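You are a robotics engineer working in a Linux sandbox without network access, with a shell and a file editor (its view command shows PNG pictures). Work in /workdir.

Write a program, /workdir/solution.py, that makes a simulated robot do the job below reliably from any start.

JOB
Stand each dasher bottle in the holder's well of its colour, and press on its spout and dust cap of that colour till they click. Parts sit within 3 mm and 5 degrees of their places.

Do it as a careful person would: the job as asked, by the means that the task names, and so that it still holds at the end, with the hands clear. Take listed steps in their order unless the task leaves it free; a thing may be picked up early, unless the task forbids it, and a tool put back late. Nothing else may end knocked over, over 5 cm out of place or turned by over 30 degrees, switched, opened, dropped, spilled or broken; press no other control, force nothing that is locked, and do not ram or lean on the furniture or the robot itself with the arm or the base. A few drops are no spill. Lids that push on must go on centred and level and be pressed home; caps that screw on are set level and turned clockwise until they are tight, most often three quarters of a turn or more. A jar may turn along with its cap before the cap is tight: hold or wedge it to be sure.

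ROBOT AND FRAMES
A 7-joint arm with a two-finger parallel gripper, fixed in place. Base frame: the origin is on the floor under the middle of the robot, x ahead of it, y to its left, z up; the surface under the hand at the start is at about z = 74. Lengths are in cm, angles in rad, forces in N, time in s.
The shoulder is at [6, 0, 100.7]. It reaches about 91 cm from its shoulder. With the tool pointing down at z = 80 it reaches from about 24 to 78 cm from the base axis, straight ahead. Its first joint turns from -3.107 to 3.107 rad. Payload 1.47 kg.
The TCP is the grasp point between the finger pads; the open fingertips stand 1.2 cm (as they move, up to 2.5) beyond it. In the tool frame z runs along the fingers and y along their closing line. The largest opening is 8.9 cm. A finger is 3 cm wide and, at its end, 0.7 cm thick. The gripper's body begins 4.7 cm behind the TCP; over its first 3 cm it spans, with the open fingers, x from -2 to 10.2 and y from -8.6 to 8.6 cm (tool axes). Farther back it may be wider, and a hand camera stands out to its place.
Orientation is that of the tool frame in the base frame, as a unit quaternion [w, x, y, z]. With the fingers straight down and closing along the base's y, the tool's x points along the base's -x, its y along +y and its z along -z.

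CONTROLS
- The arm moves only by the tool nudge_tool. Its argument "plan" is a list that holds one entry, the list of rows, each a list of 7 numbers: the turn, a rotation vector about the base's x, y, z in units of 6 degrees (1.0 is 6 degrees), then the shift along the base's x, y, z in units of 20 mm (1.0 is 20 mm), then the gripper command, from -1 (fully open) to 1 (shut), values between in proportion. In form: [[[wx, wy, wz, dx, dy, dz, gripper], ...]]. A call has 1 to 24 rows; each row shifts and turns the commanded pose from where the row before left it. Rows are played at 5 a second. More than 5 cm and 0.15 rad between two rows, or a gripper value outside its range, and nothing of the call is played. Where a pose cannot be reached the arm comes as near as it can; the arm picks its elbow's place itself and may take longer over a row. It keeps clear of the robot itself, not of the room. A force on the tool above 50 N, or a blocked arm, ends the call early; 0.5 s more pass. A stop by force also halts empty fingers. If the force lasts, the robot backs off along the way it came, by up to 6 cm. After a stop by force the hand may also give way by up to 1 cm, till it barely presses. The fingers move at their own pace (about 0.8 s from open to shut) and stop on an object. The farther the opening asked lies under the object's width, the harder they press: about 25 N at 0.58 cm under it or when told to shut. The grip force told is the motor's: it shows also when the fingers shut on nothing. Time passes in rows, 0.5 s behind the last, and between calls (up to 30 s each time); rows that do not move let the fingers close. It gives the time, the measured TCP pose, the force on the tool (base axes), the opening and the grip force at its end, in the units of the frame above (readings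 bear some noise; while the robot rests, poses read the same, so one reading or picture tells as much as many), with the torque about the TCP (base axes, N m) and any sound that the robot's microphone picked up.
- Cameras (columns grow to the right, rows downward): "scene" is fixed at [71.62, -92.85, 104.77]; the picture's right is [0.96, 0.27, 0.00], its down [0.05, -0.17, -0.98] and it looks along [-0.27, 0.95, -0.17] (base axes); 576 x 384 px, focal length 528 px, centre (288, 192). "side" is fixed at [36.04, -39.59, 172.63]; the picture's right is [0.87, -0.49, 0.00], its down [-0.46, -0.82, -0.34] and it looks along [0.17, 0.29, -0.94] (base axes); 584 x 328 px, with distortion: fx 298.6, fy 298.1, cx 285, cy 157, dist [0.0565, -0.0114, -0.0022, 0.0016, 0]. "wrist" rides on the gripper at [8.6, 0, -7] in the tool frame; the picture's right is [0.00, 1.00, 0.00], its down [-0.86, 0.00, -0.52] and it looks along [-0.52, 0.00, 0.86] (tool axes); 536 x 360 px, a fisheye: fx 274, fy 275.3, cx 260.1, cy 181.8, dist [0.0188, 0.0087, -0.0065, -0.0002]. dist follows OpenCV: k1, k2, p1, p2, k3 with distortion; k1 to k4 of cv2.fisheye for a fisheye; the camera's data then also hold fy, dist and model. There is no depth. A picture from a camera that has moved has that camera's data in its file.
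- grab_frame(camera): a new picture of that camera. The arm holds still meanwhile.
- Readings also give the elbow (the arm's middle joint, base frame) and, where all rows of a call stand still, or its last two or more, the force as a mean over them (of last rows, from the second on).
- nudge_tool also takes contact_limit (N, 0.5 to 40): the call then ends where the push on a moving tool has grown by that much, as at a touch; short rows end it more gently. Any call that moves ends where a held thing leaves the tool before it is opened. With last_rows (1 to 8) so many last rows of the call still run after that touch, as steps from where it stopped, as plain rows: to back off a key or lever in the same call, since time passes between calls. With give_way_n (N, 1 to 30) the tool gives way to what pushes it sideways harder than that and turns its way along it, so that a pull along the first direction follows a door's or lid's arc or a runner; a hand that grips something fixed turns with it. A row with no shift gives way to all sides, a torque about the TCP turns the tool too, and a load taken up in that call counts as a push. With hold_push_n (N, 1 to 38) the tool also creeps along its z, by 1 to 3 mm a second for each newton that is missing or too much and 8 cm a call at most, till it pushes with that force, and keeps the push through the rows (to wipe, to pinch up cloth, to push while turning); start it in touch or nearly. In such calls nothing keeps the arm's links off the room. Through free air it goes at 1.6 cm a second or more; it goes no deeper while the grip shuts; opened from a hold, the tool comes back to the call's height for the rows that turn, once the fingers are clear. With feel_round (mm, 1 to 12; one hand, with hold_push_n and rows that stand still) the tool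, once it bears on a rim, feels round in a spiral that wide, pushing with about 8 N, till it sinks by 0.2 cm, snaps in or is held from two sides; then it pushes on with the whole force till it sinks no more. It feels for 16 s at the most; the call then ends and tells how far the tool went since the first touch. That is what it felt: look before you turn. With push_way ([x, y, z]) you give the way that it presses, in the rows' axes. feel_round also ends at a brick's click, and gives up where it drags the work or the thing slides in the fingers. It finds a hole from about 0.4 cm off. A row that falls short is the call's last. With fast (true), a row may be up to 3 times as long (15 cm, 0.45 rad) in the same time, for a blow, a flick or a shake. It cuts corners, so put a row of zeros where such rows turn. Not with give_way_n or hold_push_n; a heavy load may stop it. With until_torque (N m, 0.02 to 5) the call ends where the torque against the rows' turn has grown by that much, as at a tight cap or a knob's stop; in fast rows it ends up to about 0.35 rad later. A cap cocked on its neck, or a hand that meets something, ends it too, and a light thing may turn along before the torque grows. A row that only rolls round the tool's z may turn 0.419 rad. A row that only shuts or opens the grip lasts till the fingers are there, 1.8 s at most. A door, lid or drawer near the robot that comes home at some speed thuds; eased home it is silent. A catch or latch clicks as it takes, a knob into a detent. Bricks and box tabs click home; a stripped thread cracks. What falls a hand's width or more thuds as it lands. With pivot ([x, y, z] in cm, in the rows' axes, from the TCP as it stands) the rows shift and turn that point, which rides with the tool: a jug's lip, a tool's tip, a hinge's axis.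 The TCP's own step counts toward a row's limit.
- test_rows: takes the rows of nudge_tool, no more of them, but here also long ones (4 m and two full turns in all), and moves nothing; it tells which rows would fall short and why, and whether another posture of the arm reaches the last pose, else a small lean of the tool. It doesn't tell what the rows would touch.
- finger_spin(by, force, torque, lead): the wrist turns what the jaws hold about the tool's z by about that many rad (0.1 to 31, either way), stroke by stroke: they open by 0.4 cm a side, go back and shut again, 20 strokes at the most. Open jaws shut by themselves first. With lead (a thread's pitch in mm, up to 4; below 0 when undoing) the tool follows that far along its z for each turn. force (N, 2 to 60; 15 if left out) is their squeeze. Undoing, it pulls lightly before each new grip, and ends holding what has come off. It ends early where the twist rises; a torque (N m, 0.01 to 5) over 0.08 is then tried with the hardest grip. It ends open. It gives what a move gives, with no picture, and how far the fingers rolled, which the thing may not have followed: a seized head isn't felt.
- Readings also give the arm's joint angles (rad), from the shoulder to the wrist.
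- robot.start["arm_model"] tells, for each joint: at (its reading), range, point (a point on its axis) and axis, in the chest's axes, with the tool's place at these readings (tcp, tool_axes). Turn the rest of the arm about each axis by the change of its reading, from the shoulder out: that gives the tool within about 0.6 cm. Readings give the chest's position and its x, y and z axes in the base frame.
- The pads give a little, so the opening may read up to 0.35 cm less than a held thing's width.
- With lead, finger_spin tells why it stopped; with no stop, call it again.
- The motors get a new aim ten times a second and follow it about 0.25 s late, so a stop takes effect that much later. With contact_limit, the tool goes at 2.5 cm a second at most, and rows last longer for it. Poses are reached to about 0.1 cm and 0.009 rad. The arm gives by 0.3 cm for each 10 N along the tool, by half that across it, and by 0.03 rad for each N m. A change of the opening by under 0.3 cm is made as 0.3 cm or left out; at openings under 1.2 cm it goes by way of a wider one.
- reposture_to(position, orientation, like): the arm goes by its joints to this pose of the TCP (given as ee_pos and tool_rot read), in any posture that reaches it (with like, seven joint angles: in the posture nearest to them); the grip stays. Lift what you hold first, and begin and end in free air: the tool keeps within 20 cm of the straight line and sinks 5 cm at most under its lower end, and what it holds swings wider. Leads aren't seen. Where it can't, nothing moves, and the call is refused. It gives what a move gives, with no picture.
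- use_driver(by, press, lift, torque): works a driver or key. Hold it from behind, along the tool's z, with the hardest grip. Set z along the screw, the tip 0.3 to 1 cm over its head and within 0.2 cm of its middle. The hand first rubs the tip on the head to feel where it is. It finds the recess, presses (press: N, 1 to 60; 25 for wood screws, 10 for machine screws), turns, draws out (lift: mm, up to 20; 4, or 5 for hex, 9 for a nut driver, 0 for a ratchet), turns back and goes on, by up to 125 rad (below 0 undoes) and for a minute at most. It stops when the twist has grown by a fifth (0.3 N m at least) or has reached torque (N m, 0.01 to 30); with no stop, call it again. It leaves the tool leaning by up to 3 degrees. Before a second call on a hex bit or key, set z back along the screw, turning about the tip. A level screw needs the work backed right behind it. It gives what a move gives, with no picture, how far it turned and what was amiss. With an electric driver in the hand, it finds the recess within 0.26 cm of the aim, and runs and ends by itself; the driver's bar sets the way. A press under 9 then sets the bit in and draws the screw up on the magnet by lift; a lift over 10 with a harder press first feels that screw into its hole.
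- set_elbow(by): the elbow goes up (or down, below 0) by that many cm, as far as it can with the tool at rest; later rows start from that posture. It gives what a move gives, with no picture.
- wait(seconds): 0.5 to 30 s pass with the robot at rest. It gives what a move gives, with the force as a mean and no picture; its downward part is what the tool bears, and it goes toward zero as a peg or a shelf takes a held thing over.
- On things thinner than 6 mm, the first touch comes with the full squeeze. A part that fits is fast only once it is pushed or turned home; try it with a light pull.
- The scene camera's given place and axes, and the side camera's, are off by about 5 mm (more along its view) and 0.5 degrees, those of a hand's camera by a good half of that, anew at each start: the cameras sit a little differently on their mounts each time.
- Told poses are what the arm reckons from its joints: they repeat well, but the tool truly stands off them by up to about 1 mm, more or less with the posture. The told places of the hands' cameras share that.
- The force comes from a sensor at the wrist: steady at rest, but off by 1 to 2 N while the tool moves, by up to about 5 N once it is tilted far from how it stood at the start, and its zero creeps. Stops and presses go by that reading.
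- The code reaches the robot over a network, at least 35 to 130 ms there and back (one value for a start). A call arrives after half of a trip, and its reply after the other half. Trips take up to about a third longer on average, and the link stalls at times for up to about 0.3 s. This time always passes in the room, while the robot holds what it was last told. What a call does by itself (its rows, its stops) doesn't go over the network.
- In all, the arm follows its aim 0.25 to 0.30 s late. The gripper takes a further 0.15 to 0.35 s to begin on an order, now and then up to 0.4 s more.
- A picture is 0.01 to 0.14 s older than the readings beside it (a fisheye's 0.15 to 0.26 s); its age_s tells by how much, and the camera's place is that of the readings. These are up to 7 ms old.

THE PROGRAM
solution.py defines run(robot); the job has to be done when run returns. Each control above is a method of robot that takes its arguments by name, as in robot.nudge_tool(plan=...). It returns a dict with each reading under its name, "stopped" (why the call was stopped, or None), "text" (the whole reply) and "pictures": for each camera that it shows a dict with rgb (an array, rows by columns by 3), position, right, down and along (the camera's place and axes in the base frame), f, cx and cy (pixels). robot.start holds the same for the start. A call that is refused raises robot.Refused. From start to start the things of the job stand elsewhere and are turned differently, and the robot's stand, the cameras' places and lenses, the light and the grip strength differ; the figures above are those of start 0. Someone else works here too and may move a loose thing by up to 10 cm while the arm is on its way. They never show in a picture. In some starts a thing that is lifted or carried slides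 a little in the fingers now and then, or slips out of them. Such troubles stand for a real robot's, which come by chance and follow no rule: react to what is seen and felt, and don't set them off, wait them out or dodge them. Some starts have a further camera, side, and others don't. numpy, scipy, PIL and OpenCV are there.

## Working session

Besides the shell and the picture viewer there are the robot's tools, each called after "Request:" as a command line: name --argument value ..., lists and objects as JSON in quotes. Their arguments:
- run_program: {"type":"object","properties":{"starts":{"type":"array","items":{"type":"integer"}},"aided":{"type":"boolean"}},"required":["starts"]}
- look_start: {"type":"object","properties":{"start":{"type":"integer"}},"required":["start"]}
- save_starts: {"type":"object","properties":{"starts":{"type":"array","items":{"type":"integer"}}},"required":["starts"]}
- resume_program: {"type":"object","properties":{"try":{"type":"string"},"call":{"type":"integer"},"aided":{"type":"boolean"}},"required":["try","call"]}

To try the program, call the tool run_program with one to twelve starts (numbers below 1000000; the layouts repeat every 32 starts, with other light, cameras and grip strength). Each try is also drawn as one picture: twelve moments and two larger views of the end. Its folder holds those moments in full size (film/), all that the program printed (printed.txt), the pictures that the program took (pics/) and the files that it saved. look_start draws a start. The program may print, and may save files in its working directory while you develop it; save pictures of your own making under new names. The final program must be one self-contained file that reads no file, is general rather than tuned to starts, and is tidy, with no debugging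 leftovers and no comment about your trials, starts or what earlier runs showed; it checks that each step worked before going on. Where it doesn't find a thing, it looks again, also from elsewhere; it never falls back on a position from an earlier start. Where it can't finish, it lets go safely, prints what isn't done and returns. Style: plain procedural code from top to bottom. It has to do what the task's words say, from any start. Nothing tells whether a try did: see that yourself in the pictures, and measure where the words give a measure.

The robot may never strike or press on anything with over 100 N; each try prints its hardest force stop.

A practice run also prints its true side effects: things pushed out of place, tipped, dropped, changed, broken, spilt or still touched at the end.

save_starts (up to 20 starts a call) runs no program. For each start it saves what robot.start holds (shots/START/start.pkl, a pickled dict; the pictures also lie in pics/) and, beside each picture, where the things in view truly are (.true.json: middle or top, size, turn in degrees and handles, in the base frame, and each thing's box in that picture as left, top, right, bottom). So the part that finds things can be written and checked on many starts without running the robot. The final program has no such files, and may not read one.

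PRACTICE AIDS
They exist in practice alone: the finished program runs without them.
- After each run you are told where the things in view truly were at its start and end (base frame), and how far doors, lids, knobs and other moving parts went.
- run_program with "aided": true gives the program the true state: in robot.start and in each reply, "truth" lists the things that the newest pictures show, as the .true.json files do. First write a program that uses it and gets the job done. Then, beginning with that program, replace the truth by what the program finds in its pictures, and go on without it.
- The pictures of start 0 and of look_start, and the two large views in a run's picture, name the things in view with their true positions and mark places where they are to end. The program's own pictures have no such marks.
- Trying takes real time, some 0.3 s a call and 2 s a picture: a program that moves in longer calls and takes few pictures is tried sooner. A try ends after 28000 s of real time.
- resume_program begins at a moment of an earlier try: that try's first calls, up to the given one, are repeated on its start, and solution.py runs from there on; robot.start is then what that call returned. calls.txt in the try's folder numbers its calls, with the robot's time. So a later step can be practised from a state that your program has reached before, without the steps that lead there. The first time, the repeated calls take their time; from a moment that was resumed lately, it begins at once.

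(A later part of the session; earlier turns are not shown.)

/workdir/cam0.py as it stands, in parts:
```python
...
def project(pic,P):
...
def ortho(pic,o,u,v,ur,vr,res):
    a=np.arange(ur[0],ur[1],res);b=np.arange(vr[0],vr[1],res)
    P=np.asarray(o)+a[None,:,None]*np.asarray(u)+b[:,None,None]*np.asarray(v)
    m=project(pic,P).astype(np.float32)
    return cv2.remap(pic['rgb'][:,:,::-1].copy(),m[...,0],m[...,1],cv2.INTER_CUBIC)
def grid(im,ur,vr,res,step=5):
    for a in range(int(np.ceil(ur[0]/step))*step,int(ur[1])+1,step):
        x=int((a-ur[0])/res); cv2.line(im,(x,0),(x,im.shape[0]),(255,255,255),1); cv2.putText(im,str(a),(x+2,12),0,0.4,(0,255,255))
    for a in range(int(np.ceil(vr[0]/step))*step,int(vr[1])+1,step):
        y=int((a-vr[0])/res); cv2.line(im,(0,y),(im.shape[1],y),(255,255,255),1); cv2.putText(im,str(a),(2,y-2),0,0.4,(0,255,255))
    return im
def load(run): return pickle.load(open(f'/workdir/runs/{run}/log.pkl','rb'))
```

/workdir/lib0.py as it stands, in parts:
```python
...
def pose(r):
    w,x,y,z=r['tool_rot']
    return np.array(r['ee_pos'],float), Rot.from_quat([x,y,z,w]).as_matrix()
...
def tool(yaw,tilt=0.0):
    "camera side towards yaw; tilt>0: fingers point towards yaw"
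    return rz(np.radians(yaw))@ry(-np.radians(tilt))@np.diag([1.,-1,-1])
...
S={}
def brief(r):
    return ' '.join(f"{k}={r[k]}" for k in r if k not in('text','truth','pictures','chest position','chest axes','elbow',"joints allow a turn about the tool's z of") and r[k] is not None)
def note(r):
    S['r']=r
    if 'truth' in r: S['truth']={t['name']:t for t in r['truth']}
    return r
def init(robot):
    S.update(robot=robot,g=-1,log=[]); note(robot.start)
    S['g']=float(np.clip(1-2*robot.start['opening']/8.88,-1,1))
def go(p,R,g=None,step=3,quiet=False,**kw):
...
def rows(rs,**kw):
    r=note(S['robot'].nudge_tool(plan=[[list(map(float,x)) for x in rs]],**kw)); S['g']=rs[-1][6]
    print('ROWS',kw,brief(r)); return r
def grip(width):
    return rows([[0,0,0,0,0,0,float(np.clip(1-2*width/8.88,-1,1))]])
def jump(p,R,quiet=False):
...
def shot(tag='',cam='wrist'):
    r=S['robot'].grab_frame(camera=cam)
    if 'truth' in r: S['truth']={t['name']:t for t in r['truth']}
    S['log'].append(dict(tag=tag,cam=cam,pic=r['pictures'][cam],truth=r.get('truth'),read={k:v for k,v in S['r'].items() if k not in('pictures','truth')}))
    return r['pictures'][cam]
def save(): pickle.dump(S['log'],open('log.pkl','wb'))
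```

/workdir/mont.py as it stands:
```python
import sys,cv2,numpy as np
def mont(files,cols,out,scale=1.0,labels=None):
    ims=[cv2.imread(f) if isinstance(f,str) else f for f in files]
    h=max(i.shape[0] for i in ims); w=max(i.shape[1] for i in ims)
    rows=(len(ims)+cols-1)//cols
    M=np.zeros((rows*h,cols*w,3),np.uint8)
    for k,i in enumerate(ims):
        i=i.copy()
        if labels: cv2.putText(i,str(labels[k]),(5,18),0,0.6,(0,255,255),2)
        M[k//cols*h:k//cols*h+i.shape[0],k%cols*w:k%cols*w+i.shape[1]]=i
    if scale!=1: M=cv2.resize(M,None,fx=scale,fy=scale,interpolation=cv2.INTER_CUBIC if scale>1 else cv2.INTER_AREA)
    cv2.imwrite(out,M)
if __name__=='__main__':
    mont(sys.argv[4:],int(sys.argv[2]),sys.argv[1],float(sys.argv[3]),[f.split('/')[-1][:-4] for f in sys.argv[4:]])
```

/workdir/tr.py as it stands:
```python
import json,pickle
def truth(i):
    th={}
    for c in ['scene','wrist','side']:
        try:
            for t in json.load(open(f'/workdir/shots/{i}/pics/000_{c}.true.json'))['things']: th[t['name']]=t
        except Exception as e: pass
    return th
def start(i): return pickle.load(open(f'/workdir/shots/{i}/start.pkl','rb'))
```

View /workdir/v/a.png

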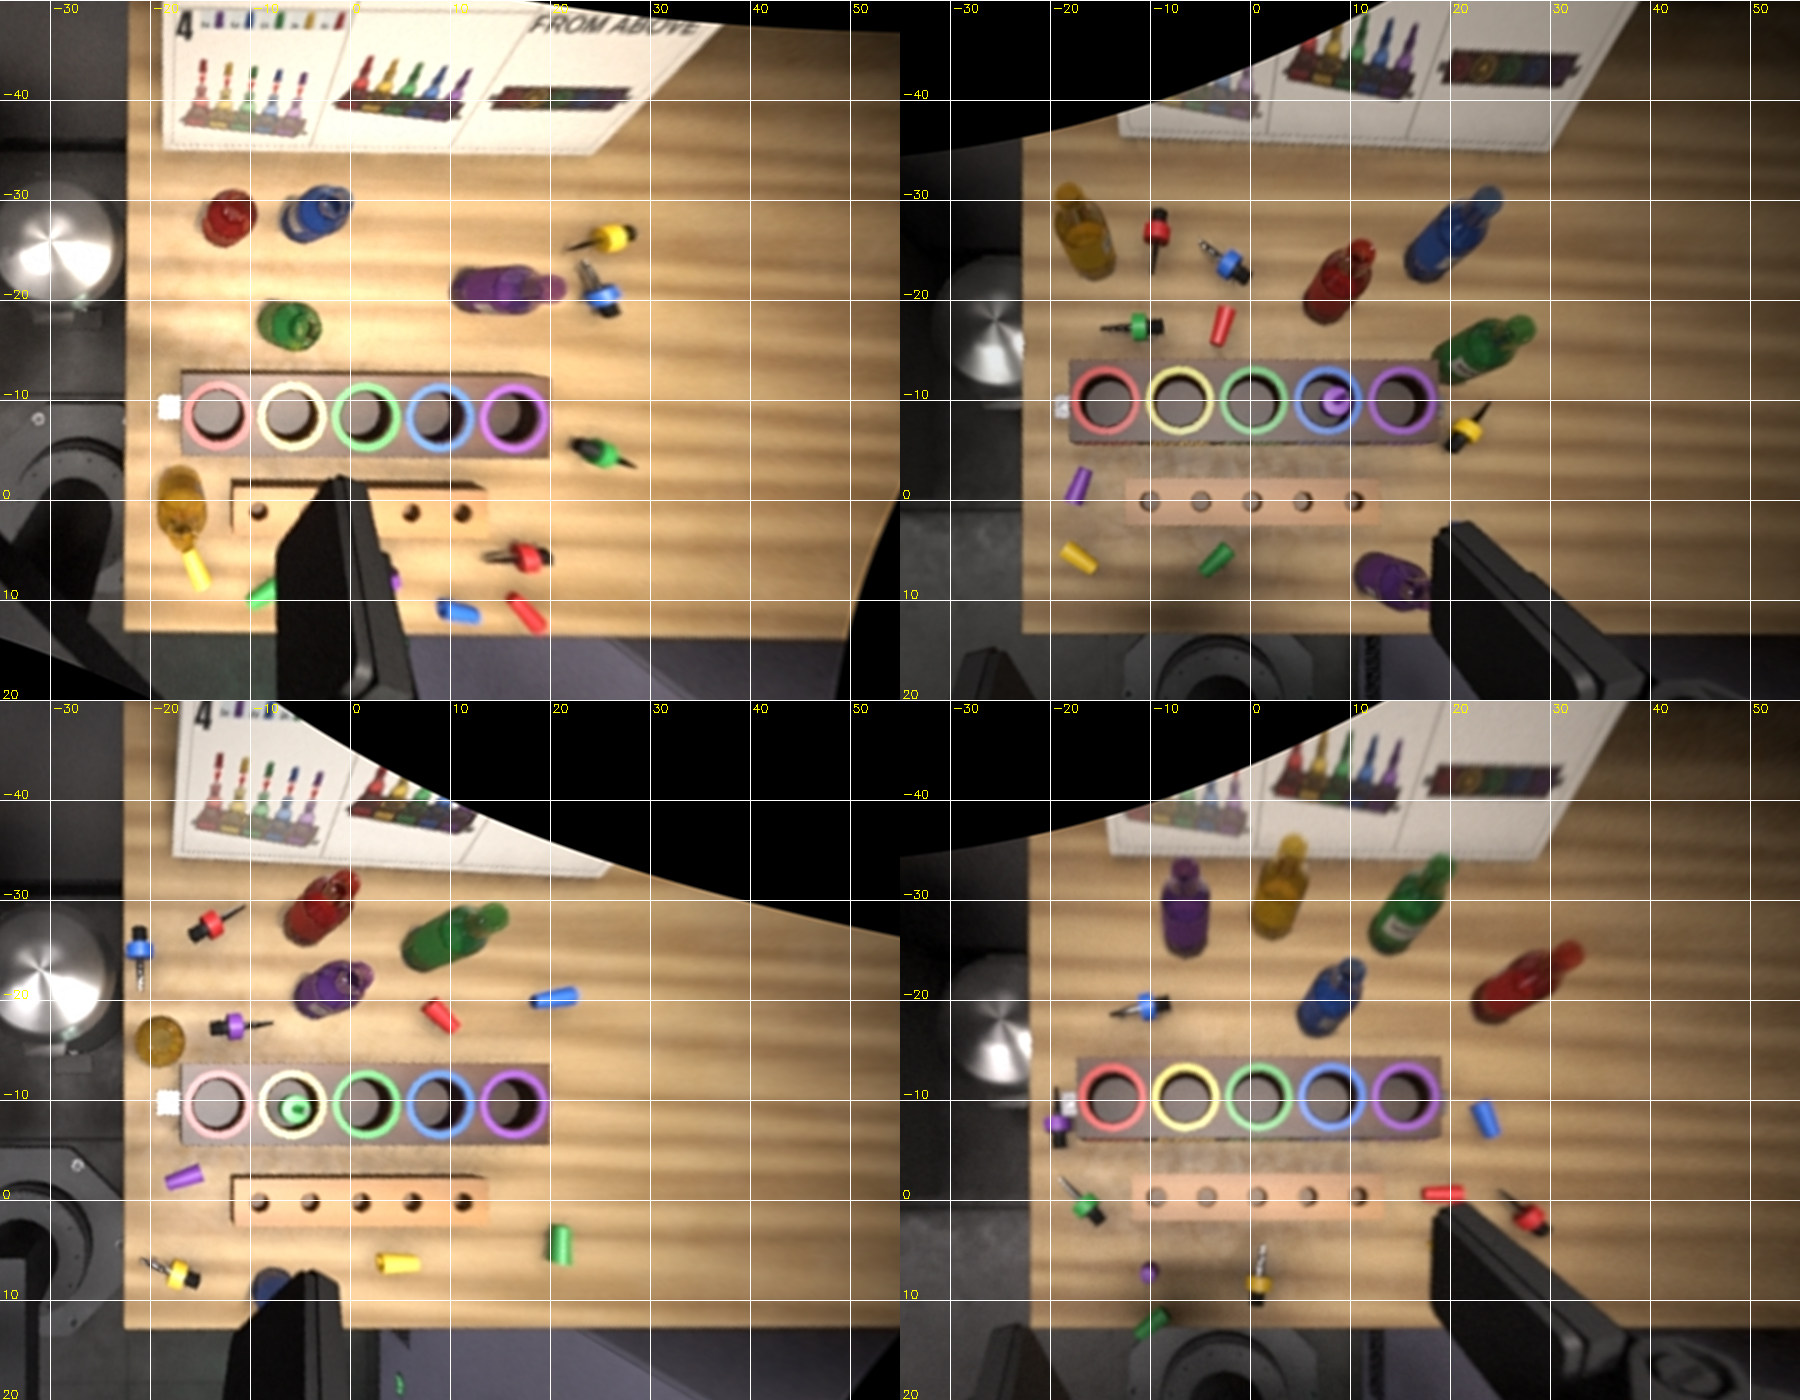

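```bash
cd /workdir; cat > ba0.py <<'E'
from cam0 import *
from scipy.optimize import least_squares
from scipy.spatial.transform import Rotation as Rot
np.set_printoptions(precision=3,suppress=True,linewidth=170)
def adj(pic,c):
    A=np.stack([pic['right'],pic['down'],pic['along']],1)
    u,_,vt=np.linalg.svd(A);A=u@vt
    B=A@Rot.from_rotvec(c[3:6]).as_matrix()
    return dict(pic,position=pic['position']+A@c[:3],right=B[:,0],down=B[:,1],along=B[:,2])
def samp(im,uv): return cv2.remap(im,uv[...,0].astype(np.float32),uv[...,1].astype(np.float32),cv2.INTER_LINEAR)
ph=np.linspace(0,2*np.pi,32,endpoint=False)
I,K,PH=[a.ravel() for a in np.meshgrid(np.arange(5)-2,[0,1],ph,indexing='ij')]
def pts(x,dr=0):
    r=np.where(K==0,x[5],x[6])+dr
    return np.stack([x[0]+I*x[4]*np.cos(x[3])+r*np.cos(PH),x[1]+I*x[4]*np.sin(x[3])+r*np.sin(PH),x[2]+0*PH],1)
def fit(pics,x,verbose=False):
  for it,W in enumerate((4,3,2,1.5,1.5)):
    obs=[]
    for pic in pics:
        p=adj(pic,x[7:13]); uv=project(p,pts(x))
        x2=x.copy()
        n=project(p,pts(x,0.1))-uv; sc=np.linalg.norm(n,axis=1)*10; n/=np.linalg.norm(n,axis=1)[:,None]
        V=cv2.GaussianBlur(pic['rgb'].max(2).astype(np.float32),(0,0),0.6)
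        t=np.arange(-W,W+.01,0.25)
        pr=samp(V,uv[:,None]+n[:,None]*t[None,:,None])
        g=np.gradient(pr,axis=1)*np.where(K==0,1,-1)[:,None]*4
        j=g.argmax(1); m=g.max(1)
        w=np.clip(g-0.6*m[:,None],0,None); off=(w*t).sum(1)/(w.sum(1)+1e-9)
        ok=(m>12)&(j>0)&(j<len(t)-1)&(sc>3)&(uv[:,0]>5)&(uv[:,0]<530)&(uv[:,1]>5)&(uv[:,1]<355)
        obs.append((ok,(uv+n*off[:,None])[ok],n[ok]))
    def res(x,split=False):
        r=[((project(adj(pic,x[7:13]),pts(x)[ok])-q)*n).sum(1) for pic,(ok,q,n) in zip(pics,obs)]
        if split: return r
        return np.concatenate(r+[x[7:10]/0.5,x[10:13]/0.01])
    x=least_squares(res,x,loss='cauchy',f_scale=0.5,x_scale='jac').x
  if verbose: print([(len(r),round(float(np.median(abs(r))),2)) for r in res(x,True) if len(r)])
  return x
if __name__=='__main__':
  for run,b,yaw in (('004_start0',[46.8,-7.6],-45),('004_start1',[32.7,34.8],-45),('004_start3',[48.5,27.7],0),('004_start4',[32.7,34.8],-45)):
    L=load(run); a=np.radians(yaw)
    x=np.array([b[0]-8.85*np.sin(a),b[1]+8.85*np.cos(a),77.8,a,6.8,2.45,3.1,0,0,0,0,0,0])
    for sel in (slice(0,7),slice(0,11)):
        y=fit([l['pic'] for l in L[sel]],x,True); print(run,y[:7],y[7:10],np.degrees(y[10:]),y[:2]-x[:2])
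E
python3 ba0.py
```

```text
[(215, 0.37), (172, 0.71), (320, 0.15), (217, 0.26), (319, 0.24), (319, 0.15), (314, 0.27)]
004_start0 [53.365 -0.969 77.583 -0.787  6.796  2.469  3.113] [-0.216 -0.165  0.226] [0.023 0.498 0.234] [0.307 0.373]
[(216, 0.4), (169, 0.72), (319, 0.15), (216, 0.24), (319, 0.24), (319, 0.18), (313, 0.26), (28, 0.59), (56, 0.73), (180, 0.56), (231, 0.36)]
004_start0 [53.359 -0.969 77.628 -0.786  6.794  2.471  3.113] [-0.227 -0.114  0.172] [0.084 0.515 0.214] [0.301 0.373]
[(319, 0.2), (312, 0.36), (129, 0.77), (263, 0.18), (320, 0.13), (317, 0.2), (315, 0.17)]
004_start1 [39.18  41.37  77.476 -0.786  6.859  2.495  3.133] [-0.062 -0.181  0.346] [-0.318  0.217  0.023] [0.223 0.312]
[(320, 0.17), (316, 0.27), (123, 0.81), (232, 0.61), (319, 0.21), (314, 0.38), (315, 0.22), (86, 0.27), (156, 0.83), (82, 0.81), (313, 0.26)]
004_start1 [39.196 41.375 77.222 -0.785  6.834  2.493  3.122] [-0.023 -0.236  0.76 ] [-0.332  0.144 -0.018] [0.238 0.317]
[(302, 0.53), (320, 0.23), (289, 0.38), (320, 0.26), (320, 0.14), (173, 0.16), (317, 0.16)]
004_start3 [48.471 37.038 77.586  0.     6.807  2.478  3.111] [-0.103  0.185  0.481] [-0.127  0.341 -0.001] [-0.029  0.488]
[(280, 0.58), (320, 0.22), (286, 0.41), (317, 0.34), (320, 0.15), (171, 0.16), (318, 0.15), (4, 0.08), (77, 0.26), (244, 0.26), (188, 0.48)]
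004_start3 [48.472 37.044 77.544  0.001  6.806  2.489  3.109] [-0.042  0.317  0.49 ] [ 0.082  0.255 -0.021] [-0.028  0.494]
[(318, 0.26), (315, 0.33), (234, 0.45), (304, 0.23), (319, 0.19), (318, 0.29), (318, 0.22)]
004_start4 [39.247 41.385 77.808 -0.788  6.816  2.455  3.132] [-0.432  0.352 -0.377] [ 0.091 -0.011  0.275] [0.289 0.327]
[(320, 0.22), (313, 0.34), (241, 0.44), (306, 0.23), (320, 0.18), (286, 0.58), (318, 0.2), (61, 0.55), (10, 0.6), (151, 0.5), (162, 0.31)]
004_start4 [39.247 41.376 77.674 -0.786  6.804  2.453  3.118] [-0.416  0.188 -0.151] [-0.11  -0.054  0.197] [0.289 0.318]
```

```bash
cd /workdir; python3 - <<'E'
s=open('lib0.py').read()
s=s.replace("S={}\n","""S={}
import builtins
def print(*a):
    with open('out.txt','a') as f: builtins.print(*a,file=f)
def wait(t=0.5):
    r=note(S['robot'].wait(seconds=t)); print('WAIT',brief(r)); return r
def tr(n): 
    t=S['truth'].get(n); print('  TRUTH',t); return t
""")
s=s.replace("""'chest axes','elbow',""","""'chest axes','elbow','joint angles',""")
open('lib0.py','w').write(s)
E
cat > e2.py <<'E'
def run(robot):
    init(robot)
    T=dict(S['truth'])
    p,R=pose(robot.start)
    go([p[0],p[1],114],R)
    show=np.array([50,-48,92.])
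    for yaw in (-64,26):
        jump(show+[0,0,6],tool(yaw)); go(show,tool(yaw))
        for w in (8.88,5.2,3.4,0):
            grip(w); wait(); shot(f'grip {yaw} {w}','scene')
    b=np.array(T['green dasher bottle']['centre'])
    R=tool(45)
    grip(5)
    jump([b[0],b[1],96],R); wait(); shot('above')
    go([b[0],b[1],90],R); wait(); shot('above')
    go([b[0],b[1],85.0],R,contact_limit=6); wait(); shot('at neck'); shot('at neck','scene')
    grip(0); wait(); shot('gripped'); tr('green dasher bottle')
    go([b[0],b[1],98],R); wait(); shot('lifted');tr('green dasher bottle')
    jump(show+[0,0,10],tool(26)); wait(); shot('bottle','scene');tr('green dasher bottle')
    w=np.array([53.37,-1.0,0])
    jump(w+[0,0,98],R); go(w+[0,0,90],R); wait(); shot('over well');tr('green dasher bottle')
    go(w+[0.0,0,85.5],R,step=0.5,contact_limit=5); wait(); shot('in well');tr('green dasher bottle')
    for d in ([1,0,0],[0,1,0]):
        for s in (1,-1):
            go(w+[0,0,86.6],R); go(w+[0,0,86.6]+0.6*s*np.array(d),R,step=0.1,contact_limit=3); wait(); shot('side');tr('green dasher bottle')
    go(w+[0,0,86.6],R);go(w+[0.0,0,85.5],R,step=0.5,contact_limit=3)
    grip(5); wait(); shot('released');tr('green dasher bottle')
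    go(w+[0,0,92],R); wait(); shot('released');tr('green dasher bottle')
    for k in range(3): rows([[0,0,0,0,0,0,S['g']]]*2)
    for k in range(4): rows([[0,0,0,0.02,0,0,S['g']]])
    save()
E
cat lib0.py e2.py > solution.py
```

```text
(no output)
```

Request:
run_program --starts '[0]' --aided true

```text
start 0: the program ran to its end; ended at 88 s after 87 calls; force stops 0; side effects: none; picture: runs/005_start0/film.png
truly, at the start (base frame, cm): red dasher bottle middle [57.0, 20.8, 79.2], turned 177.0 degrees; yellow dasher bottle middle [35.8, 5.4, 79.2], turned 53.0 degrees; green dasher bottle middle [54.1, 10.1, 79.2], turned -30.0 degrees; blue dasher bottle middle [62.9, 15.6, 79.2], turned -136.0 degrees; purple dasher bottle middle [69.9, -1.0, 79.2], turned -55.0 degrees; red spout middle [54.5, -22.1, 75.3], turned -137.0 degrees; red dust cap middle [51.5, -26.7, 74.8], turned 88.0 degrees; yellow spout middle [81.7, -5.7, 75.3], turned -121.0 degrees; yellow dust cap middle [31.5, -1.1, 74.8], turned 70.0 degrees; green spout middle [67.6, -21.0, 75.3], turned -148.0 degrees; green dust cap middle [34.4, -7.7, 74.8], turned 170.0 degrees; blue spout middle [78.3, -8.8, 75.3], turned -8.0 degrees; blue dust cap middle [46.8, -22.3, 74.8], turned -58.0 degrees; purple spout middle [43.7, -15.1, 75.3], turned 154.0 degrees; purple dust cap middle [35.9, -13.7, 74.8], turned -78.0 degrees; spout block middle [46.8, -7.6, 75.3], turned -45.0 degrees
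truly, at the end (base frame, cm): red dasher bottle middle [57.0, 20.8, 79.2], turned 177.0 degrees; yellow dasher bottle middle [35.8, 5.4, 79.2], turned 53.0 degrees; green dasher bottle middle [53.4, -1.0, 80.2], turned -30.0 degrees; blue dasher bottle middle [62.9, 15.6, 79.2], turned -136.0 degrees; purple dasher bottle middle [69.9, -1.0, 79.2], turned -55.0 degrees; red spout middle [54.5, -22.1, 75.3], turned -137.0 degrees; red dust cap middle [51.5, -26.7, 74.8], turned 88.0 degrees; yellow spout middle [81.7, -5.7, 75.3], turned -121.0 degrees; yellow dust cap middle [31.5, -1.1, 74.8], turned 70.0 degrees; green spout middle [67.6, -21.0, 75.3], turned -148.0 degrees; green dust cap middle [34.4, -7.7, 74.8], turned 170.0 degrees; blue spout middle [78.3, -8.8, 75.3], turned -8.0 degrees; blue dust cap middle [46.8, -22.3, 74.8], turned -58.0 degrees; purple spout middle [43.7, -15.1, 75.3], turned 154.0 degrees; purple dust cap middle [35.9, -13.7, 74.8], turned -78.0 degrees; spout block middle [46.8, -7.6, 75.3], turned -45.0 degrees
```

```bash
cd /workdir; d=$(ls -d runs/* | tail -1); echo $d; tail -n +22 $d/out.txt | sed -e 's/wrist_force/F/; s/ft_torque/T/; s/finger_force/ff/; s/tool_rot=[^]]*]//; s/.size.: [^]]*],//' | cut -c1-260
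```

```text
runs/005_start0
ROWS {} time=31.9 ee_pos=[50.02, -48.02, 92.0]  F=[-0.1, -0.3, -0.2] mean force=[0.04, -0.31, -0.09] T=[0.05, -0.01, 0.0] opening=5.02 ff=0.1
JUMP [54.1 10.1 96. ] [ 0.23  0.08 -0.02  1.97  0.    1.09 -0.58] real 0.9 time=33.9 ee_pos=[54.04, 10.17, 96.03]  F=[0.0, 0.1, 0.1] T=[0.0, -0.03, 0.02] opening=5.02 ff=0.1
WAIT time=35.0 ee_pos=[54.03, 10.1, 96.02]  F=[0.1, -0.2, 0.2] mean force=[0.11, -0.27, 0.21] T=[0.04, 0.0, 0.0] opening=5.02 ff=0.0
GO [54.1 10.1 90. ] time=36.3 ee_pos=[54.19, 10.11, 89.98]  F=[0.2, 0.1, -0.2] T=[0.0, 0.01, 0.0] opening=5.02 ff=0.0
WAIT time=37.4 ee_pos=[54.16, 10.08, 89.96]  F=[0.3, -0.4, -0.2] mean force=[0.14, -0.34, -0.18] T=[0.06, 0.03, 0.0] opening=5.02 ff=0.0
GO [54.1 10.1 85. ] time=40.1 ee_pos=[54.08, 10.1, 84.98]  F=[-0.1, -0.1, 0.3] T=[0.01, -0.01, 0.0] opening=5.02 ff=0.1
WAIT time=41.2 ee_pos=[54.12, 10.11, 85.02]  F=[-0.2, 0.1, 0.2] mean force=[-0.21, -0.03, 0.21] T=[-0.01, -0.04, 0.0] opening=5.02 ff=0.1
ROWS {} time=42.9 ee_pos=[54.12, 10.11, 85.02]  F=[-0.1, -0.2, 0.3] mean force=[-0.16, -0.03, 0.25] T=[0.05, -0.01, 0.0] opening=2.28 ff=25.3
WAIT time=44.0 ee_pos=[54.11, 10.11, 85.02]  F=[-0.2, -0.1, 0.3] mean force=[-0.13, 0.0, 0.3] T=[0.03, -0.03, 0.0] opening=2.28 ff=25.1
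  TRUTH {'name': 'green dasher bottle', 'centre': [54.1, 10.1, 79.3],  'yaw': -30.0, 'tilt': 0, 'foot_top_z': [74.0, 84.5]}
GO [54.1 10.1 98. ] time=45.7 ee_pos=[54.05, 10.1, 97.96]  F=[0.3, -0.4, -0.6] T=[0.08, 0.03, 0.0] opening=2.28 ff=24.4
WAIT time=46.8 ee_pos=[54.08, 10.11, 97.96]  F=[0.2, 0.0, -1.1] mean force=[0.24, -0.08, -1.03] T=[0.01, 0.03, 0.0] opening=2.28 ff=24.4
  TRUTH {'name': 'green dasher bottle', 'centre': [54.1, 10.1, 92.2],  'yaw': -30.0, 'tilt': 1, 'foot_top_z': [87.0, 97.5]}
JUMP [ 50. -48. 102.] [-0.83  0.71  0.01  0.87 -0.01  1.56 -1.28] real 1.9 time=48.9 ee_pos=[49.94, -48.08, 101.91]  F=[-0.5, -0.4, -0.9] T=[0.05, -0.07, 0.0] opening=2.28 ff=24.9
WAIT time=50.0 ee_pos=[49.99, -48.0, 101.98]  F=[0.2, -0.1, -0.9] mean force=[0.07, -0.2, -0.97] T=[0.02, 0.03, 0.0] opening=2.28 ff=24.4
  TRUTH {'name': 'green dasher bottle', 'centre': [50.1, -48.1, 96.2],  'yaw': -49.0, 'tilt': 1, 'foot_top_z': [90.9, 101.5]}
JUMP [53.37 -1.   98.  ] [-0.31  0.01  0.28  2.   -0.    1.14 -0.81] real 2.0 time=52.3 ee_pos=[53.3, -0.93, 97.96]  F=[-0.1, -0.4, -1.0] T=[0.07, -0.01, 0.0] opening=2.28 ff=24.8
GO [53.37 -1.   90.  ] time=53.5 ee_pos=[53.45, -1.07, 90.11]  F=[0.2, 0.1, -1.1] T=[0.01, 0.02, 0.0] opening=2.28 ff=25.0
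WAIT time=54.6 ee_pos=[53.39, -1.04, 90.01]  F=[0.1, -0.2, -1.0] mean force=[0.03, -0.19, -1.01] T=[0.04, 0.01, 0.0] opening=2.28 ff=24.4
  TRUTH {'name': 'green dasher bottle', 'centre': [53.4, -1.1, 84.3],  'yaw': -30.0, 'tilt': 1, 'foot_top_z': [79.0, 89.6]}
GO [53.37 -1.   85.5 ] stopped=stopped in row 10: the force on the tool changed by as much as was asked; the commanded pose now lies on the row's line, as far along as the tool got time=57.5 ee_pos=[53.47, -1.03, 86.01]  F=[-0.3, -0.1, 0.2] T=[0.04, -0.03, 0.0
WAIT time=58.7 ee_pos=[53.48, -1.03, 86.01]  F=[-0.3, -0.2, 0.1] mean force=[-0.25, -0.21, -0.04] T=[0.05, -0.03, 0.01] opening=2.28 ff=25.2
  TRUTH {'name': 'green dasher bottle', 'centre': [53.5, -1.1, 80.3],  'yaw': -30.0, 'tilt': 0, 'foot_top_z': [75.0, 85.5]}
GO [53.37 -1.   86.6 ] time=59.6 ee_pos=[53.32, -1.07, 86.57]  F=[0.1, -0.2, -1.1] T=[0.03, 0.0, 0.0] opening=2.28 ff=25.2
GO [53.97 -1.   86.6 ] stopped=stopped in row 7: the force on the tool changed by as much as was asked; the commanded pose now lies on the row's line, as far along as the tool got time=61.9 ee_pos=[53.8, -0.92, 86.54]  F=[-1.4, -0.4, -1.1] T=[0.05, 0.09, 0.0] 
WAIT time=63.0 ee_pos=[53.8, -0.97, 86.59]  F=[-1.1, 1.0, -1.4] mean force=[-1.13, 0.01, -1.22] T=[0.14, 0.1, 0.0] opening=2.28 ff=25.0
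  TRUTH {'name': 'green dasher bottle', 'centre': [53.6, -1.0, 80.8],  'yaw': -30.0, 'tilt': 3, 'foot_top_z': [75.5, 86.2]}
GO [53.37 -1.   86.6 ] time=63.9 ee_pos=[53.46, -0.98, 86.64]  F=[1.0, 0.6, -0.4] T=[0.19, -0.12, 0.01] opening=2.28 ff=25.2
GO [52.77 -1.   86.6 ] stopped=stopped in row 6: the force on the tool changed by as much as was asked; the commanded pose now lies on the row's line, as far along as the tool got time=65.7 ee_pos=[53.07, -1.06, 86.57]  F=[1.5, -0.8, -1.3] T=[-0.03, -0.12, -0.
WAIT time=66.8 ee_pos=[53.08, -1.05, 86.57]  F=[1.0, -0.9, -1.5] mean force=[1.01, -0.78, -1.21] T=[-0.06, -0.06, 0.0] opening=2.28 ff=25.1
  TRUTH {'name': 'green dasher bottle', 'centre': [53.2, -1.0, 80.8],  'yaw': -30.0, 'tilt': 2, 'foot_top_z': [75.5, 86.2]}
GO [53.37 -1.   86.6 ] time=67.7 ee_pos=[53.35, -1.01, 86.56]  F=[-0.9, -1.7, -1.5] T=[-0.09, 0.05, 0.01] opening=2.28 ff=25.1
GO [53.37 -0.4  86.6 ] stopped=stopped in row 6: the force on the tool changed by as much as was asked; the commanded pose now lies on the row's line, as far along as the tool got time=69.5 ee_pos=[53.45, -0.75, 86.72]  F=[-0.3, -2.0, -0.9] T=[-0.11, -0.06, 0.
WAIT time=70.6 ee_pos=[53.4, -0.79, 86.69]  F=[0.8, -1.3, -0.5] mean force=[0.68, -1.44, -0.69] T=[0.06, -0.07, 0.0] opening=2.28 ff=24.7
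  TRUTH {'name': 'green dasher bottle', 'centre': [53.4, -0.9, 80.9],  'yaw': -30.0, 'tilt': 2, 'foot_top_z': [75.6, 86.3]}
GO [53.37 -1.   86.6 ] time=71.5 ee_pos=[53.37, -0.9, 86.53]  F=[0.5, 0.3, -0.9] T=[0.15, -0.05, -0.01] opening=2.28 ff=25.4
GO [53.37 -1.6  86.6 ] time=73.7 ee_pos=[53.28, -1.56, 86.59]  F=[-1.2, 2.6, -0.9] T=[0.28, 0.07, -0.01] opening=2.28 ff=24.6
WAIT time=74.8 ee_pos=[53.28, -1.56, 86.59]  F=[-1.3, 2.6, -0.8] mean force=[-1.18, 2.48, -0.93] T=[0.27, 0.06, -0.01] opening=2.28 ff=25.2
  TRUTH {'name': 'green dasher bottle', 'centre': [53.3, -1.3, 80.8],  'yaw': -30.0, 'tilt': 3, 'foot_top_z': [75.5, 86.2]}
GO [53.37 -1.   86.6 ] time=75.8 ee_pos=[53.42, -1.15, 86.66]  F=[-1.2, -0.8, -0.8] T=[0.0, 0.19, -0.01] opening=2.28 ff=24.8
GO [53.37 -1.   85.5 ] stopped=stopped in row 3: the force on the tool changed by as much as was asked; the commanded pose now lies on the row's line, as far along as the tool got time=77.2 ee_pos=[53.45, -0.99, 86.03]  F=[-0.3, 0.1, 0.0] T=[0.04, -0.04, 0.0] 
ROWS {} time=78.5 ee_pos=[53.45, -0.99, 86.03]  F=[-0.2, 0.1, -0.1] mean force=[-0.2, 0.06, 0.08] T=[0.0, -0.04, 0.0] opening=5.05 ff=0.1
WAIT time=79.6 ee_pos=[53.45, -0.99, 86.03]  F=[-0.2, -0.2, -0.1] mean force=[-0.2, -0.03, 0.1] T=[0.03, -0.03, 0.0] opening=5.05 ff=0.0
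  TRUTH {'name': 'green dasher bottle', 'centre': [53.4, -1.0, 80.2],  'yaw': -30.0, 'tilt': 0, 'foot_top_z': [75.0, 85.5]}
GO [53.37 -1.   92.  ] time=80.7 ee_pos=[53.31, -1.06, 91.94]  F=[-0.3, -0.4, -0.1] T=[0.06, -0.05, 0.0] opening=5.05 ff=0.0
WAIT time=81.8 ee_pos=[53.29, -1.05, 91.98]  F=[-0.3, -0.2, 0.1] mean force=[-0.24, -0.37, -0.09] T=[0.04, -0.05, 0.0] opening=5.05 ff=0.0
  TRUTH {'name': 'green dasher bottle', 'centre': [53.4, -1.0, 80.2],  'yaw': -30.0, 'tilt': 0, 'foot_top_z': [75.0, 85.5]}
ROWS {} time=82.9 ee_pos=[53.29, -1.05, 91.98]  F=[-0.2, -0.3, -0.2] mean force=[-0.24, -0.36, -0.06] T=[0.06, -0.03, 0.0] opening=5.05 ff=0.1
ROWS {} time=83.9 ee_pos=[53.29, -1.05, 91.98]  F=[-0.2, -0.3, -0.1] mean force=[-0.22, -0.36, -0.05] T=[0.06, -0.03, 0.0] opening=5.05 ff=0.1
ROWS {} time=84.9 ee_pos=[53.29, -1.05, 91.98]  F=[-0.2, -0.3, -0.2] mean force=[-0.23, -0.37, -0.05] T=[0.05, -0.04, 0.0] opening=5.05 ff=0.1
ROWS {} time=85.7 ee_pos=[53.39, -1.02, 91.99]  F=[-0.3, -0.3, 0.1] T=[0.05, -0.04, 0.0] opening=5.05 ff=0.1
ROWS {} time=86.5 ee_pos=[53.38, -1.03, 91.99]  F=[-0.2, -0.2, 0.0] T=[0.04, -0.04, 0.0] opening=5.05 ff=0.1
ROWS {} time=87.3 ee_pos=[53.38, -1.03, 91.99]  F=[-0.2, -0.5, 0.1] T=[0.08, -0.02, 0.0] opening=5.05 ff=0.1
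ROWS {} time=88.1 ee_pos=[53.5, -1.01, 91.94]  F=[0.0, -0.2, 0.0] T=[0.04, 0.0, 0.0] opening=5.05 ff=0.1
```

```bash
cd /workdir; python3 - <<'E'
from cam0 import *
from mont import mont
from lib0 import pose
L=load('005_start0'); ims=[]
for l in L:
    if l['tag'].startswith('grip ') and (l['tag'].split()[1]=='26' or l['tag'].endswith(('3.4','8.88'))) or l['tag']=='bottle':
        p,R=pose(l['read']); pic=l['pic']
        u=R[:,0] if abs(R[:,0]@pic['right'])>0.7 else R[:,1]
        im=ortho(pic,p,u,R[:,2],(-12,12),(-22,12),0.05)
        im=(255*(im/255.)**0.5).astype(np.uint8)
        ims.append(grid(im,(-12,12),(-22,12),0.05,4)); print(l['tag'],l['read']['opening'])
mont(ims,4,'v/a.png')
E
```

```text
grip -64 8.88 8.88
grip -64 3.4 3.4
grip 26 8.88 8.88
grip 26 5.2 5.21
grip 26 3.4 3.4
grip 26 0 0.0
bottle 2.28
```

View /workdir/v/a.png

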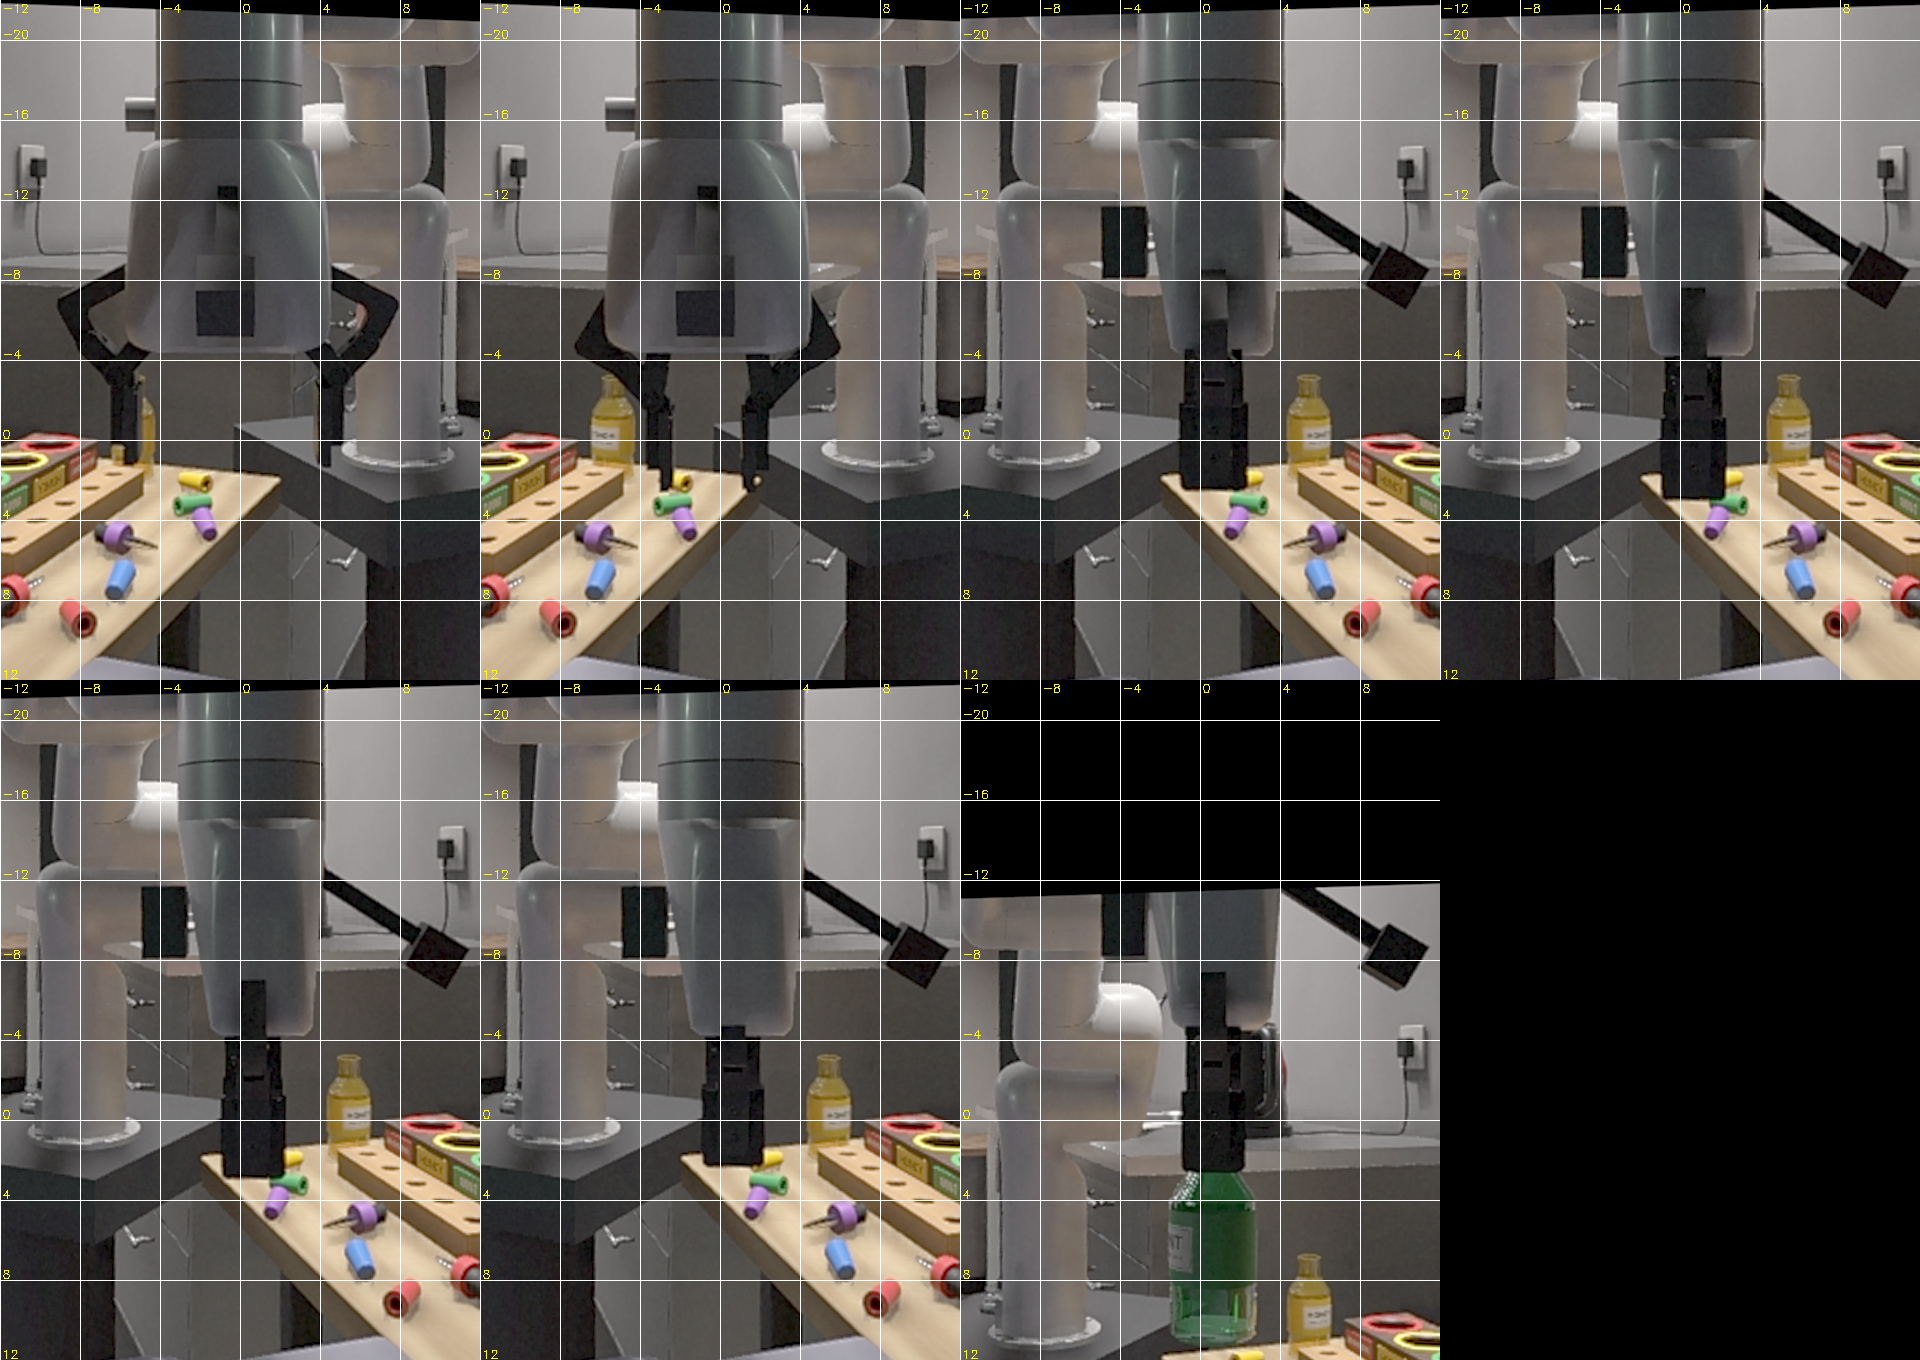

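```bash
cd /workdir; python3 - <<'E'
from cam0 import *
from tr import *
import matplotlib
E
python3 - <<'E'
import sys; sys.path.insert(0,'/workdir')
from cam0 import *
from tr import *
import collections
D=collections.defaultdict(list)
W=[]
for i in range(20):
    pic=start(i)['pictures']['wrist']; th=truth(i)
    hsv=cv2.cvtColor(pic['rgb'].astype(np.float32)/255,cv2.COLOR_RGB2HSV)
    m=(hsv[...,0]>15)&(hsv[...,0]<50)&(hsv[...,1]>0.25)&(hsv[...,2]>0.3)
    w=np.percentile(hsv[m],[2,50,98],axis=0)
    out=f"{i:2d} wood h {w[:,0].round()} s {w[:,1].round(2)} v {w[1,2]:.2f} |"
    for n,t in th.items():
        if 'block' in n: continue
        u,v=project(pic,t['centre'])
        if 5<u<530 and 5<v<230 and (n.endswith('cap') or n.endswith('bottle')):
            q=np.median(hsv[int(v)-1:int(v)+2,int(u)-1:int(u)+2].reshape(-1,3),0)
            D[n].append(q)
            if 'yellow' in n: out+=f" {n[7:13]} {q[0]:.0f} {q[1]:.2f} {q[2]:.2f}"
    print(out)
for n in sorted(D):
    a=np.array(D[n]); print(n,' '.join(f"{h:.0f}/{s:.2f}" for h,s,v in a))
E
```

```text
 0 wood h [21. 33. 46.] s [0.29 0.42 0.67] v 0.83 | dasher 39 0.73 0.75 dust c 45 0.67 1.00
 1 wood h [21. 32. 38.] s [0.29 0.43 0.63] v 0.52 | dasher 37 0.91 0.49
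 2 wood h [19. 31. 38.] s [0.28 0.42 0.58] v 0.67 | dust c 50 0.45 0.87
 3 wood h [21. 33. 38.] s [0.32 0.41 0.69] v 0.73 | dust c 48 0.76 0.92
 4 wood h [23. 32. 38.] s [0.29 0.43 0.6 ] v 0.53 | dasher 36 0.89 0.52 dust c 44 0.90 0.47
 5 wood h [18. 29. 36.] s [0.37 0.49 0.67] v 0.65 |
 6 wood h [25. 34. 40.] s [0.27 0.37 0.61] v 0.76 | dust c 60 0.38 1.00
 7 wood h [25. 35. 41.] s [0.26 0.37 0.66] v 0.67 | dasher 37 0.89 0.51 dust c 52 0.65 0.98
 8 wood h [21. 34. 39.] s [0.31 0.44 0.7 ] v 0.71 |
 9 wood h [21. 34. 40.] s [0.28 0.39 0.65] v 0.65 | dasher 39 0.85 0.33 dust c 51 0.69 1.00
10 wood h [22. 30. 39.] s [0.3  0.39 0.63] v 0.71 |
11 wood h [23. 31. 37.] s [0.3  0.41 0.62] v 0.70 | dasher 37 0.86 0.45 dust c 21 0.56 0.62
12 wood h [26. 33. 41.] s [0.26 0.33 0.66] v 0.65 | dasher 39 0.84 0.49 dust c 52 0.67 1.00
13 wood h [18. 29. 36.] s [0.35 0.46 0.77] v 0.71 | dasher 33 0.87 0.49 dust c 48 0.63 0.92
14 wood h [21. 32. 40.] s [0.31 0.41 0.62] v 0.65 | dust c 49 0.67 0.96
15 wood h [19. 32. 39.] s [0.29 0.44 0.78] v 0.79 | dasher 36 0.82 0.53
16 wood h [25. 35. 42.] s [0.25 0.31 0.5 ] v 0.71 | dust c 62 0.48 0.98
17 wood h [21. 31. 38.] s [0.3  0.37 0.66] v 0.85 |
18 wood h [18. 31. 39.] s [0.27 0.45 0.71] v 0.61 | dasher 37 0.83 0.38 dust c 46 0.78 1.00
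19 wood h [20. 28. 37.] s [0.33 0.43 0.7 ] v 0.77 | dust c 49 0.64 1.00
blue dasher bottle 221/0.64 221/0.67 223/0.66 221/0.71 221/0.73 235/0.44 222/0.70 208/0.44 225/0.51 224/0.70 226/0.47 223/0.71 224/0.70
blue dust cap 212/0.68 222/0.63 216/0.46 220/0.67 224/0.59 217/0.67 218/0.67 221/0.62 221/0.44 220/0.69 210/0.40 215/0.44 221/0.68
green dasher bottle 122/0.62 125/0.58 116/0.53 126/0.63 131/0.49 120/0.64 112/0.53 131/0.57 109/0.55 131/0.61 130/0.62 132/0.56 107/0.54
green dust cap 126/0.49 131/0.62 133/0.58 133/0.61 129/0.64 132/0.53 127/0.54 138/0.64 126/0.53
purple dasher bottle 275/0.65 290/0.54 295/0.56 290/0.54 267/0.61
purple dust cap 280/0.55 280/0.54 287/0.52 275/0.47 272/0.43 283/0.43 268/0.43 287/0.56 279/0.56 269/0.64 282/0.57 281/0.56
red dasher bottle 3/0.82 2/0.74 3/0.83 2/0.81 8/0.78 2/0.82 8/0.73 4/0.83 3/0.76
red dust cap 0/0.72 1/0.76 1/0.44 1/0.68 1/0.60 357/0.38 359/0.70 1/0.64 358/0.55 3/0.70 356/0.58 0/0.78 352/0.42 4/0.78 359/0.68
yellow dasher bottle 39/0.73 37/0.91 36/0.89 37/0.89 39/0.85 37/0.86 39/0.84 33/0.87 36/0.82 37/0.83
yellow dust cap 45/0.67 50/0.45 48/0.76 44/0.90 60/0.38 52/0.65 51/0.69 21/0.56 52/0.67 48/0.63 49/0.67 62/0.48 46/0.78 49/0.64Traceback (most recent call last):
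  File "<stdin>", line 3, in <module>
ModuleNotFoundError: No module named 'matplotlib'
```

```bash
cd /workdir; python3 - <<'E'
from ba0 import *
from mont import mont
c0=np.array([-0.22,-0.14,0.2,*np.radians([0.05,0.5,0.22])])
L=load('004_start0'); L3=load('003_start0'); L5=load('005_start0')
ims=[]
def show(pic,c,ax,ur=(-4,4),vr=(-2.5,2.5)):
    pic=adj(pic,c0); c=np.array(c); ax=np.array(ax,float)
    v=np.cross(ax,c-pic['position']); v/=np.linalg.norm(v)
    print(np.degrees(np.arccos(ax@(c-pic['position'])/np.linalg.norm(c-pic['position']))),np.linalg.norm(c-pic['position']))
    ims.append(grid(ortho(pic,c,ax,v,ur,vr,0.0125),ur,vr,0.0125,1))
d=lambda a:[np.cos(np.radians(a)),np.sin(np.radians(a)),0]
show(L3[1]['pictures']['wrist'],[54.5,-22.1,75.3],d(137))
show(L3[2]['pictures']['wrist'],[43.7,-15.1,75.3],d(-121))
show(L[10]['pic'],[43.7,-15.1,75.3],d(-121))
show(L3[1]['pictures']['wrist'],[51.5,-26.7,74.82],d(88))
show(L3[1]['pictures']['wrist'],[46.8,-22.3,74.82],d(-58))
show(L3[2]['pictures']['wrist'],[51.5,-26.7,74.82],d(88))
mont(ims,3,'v/a.png')
E
```

```text
115.48249737811501 14.338935110755887
132.30758462068985 15.817230810252747
86.26522322638525 23.98108290623138
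107.32416420696215 13.86916322490337
87.77029213510937 11.92652604989659
87.56427280816361 13.920991717914388
```

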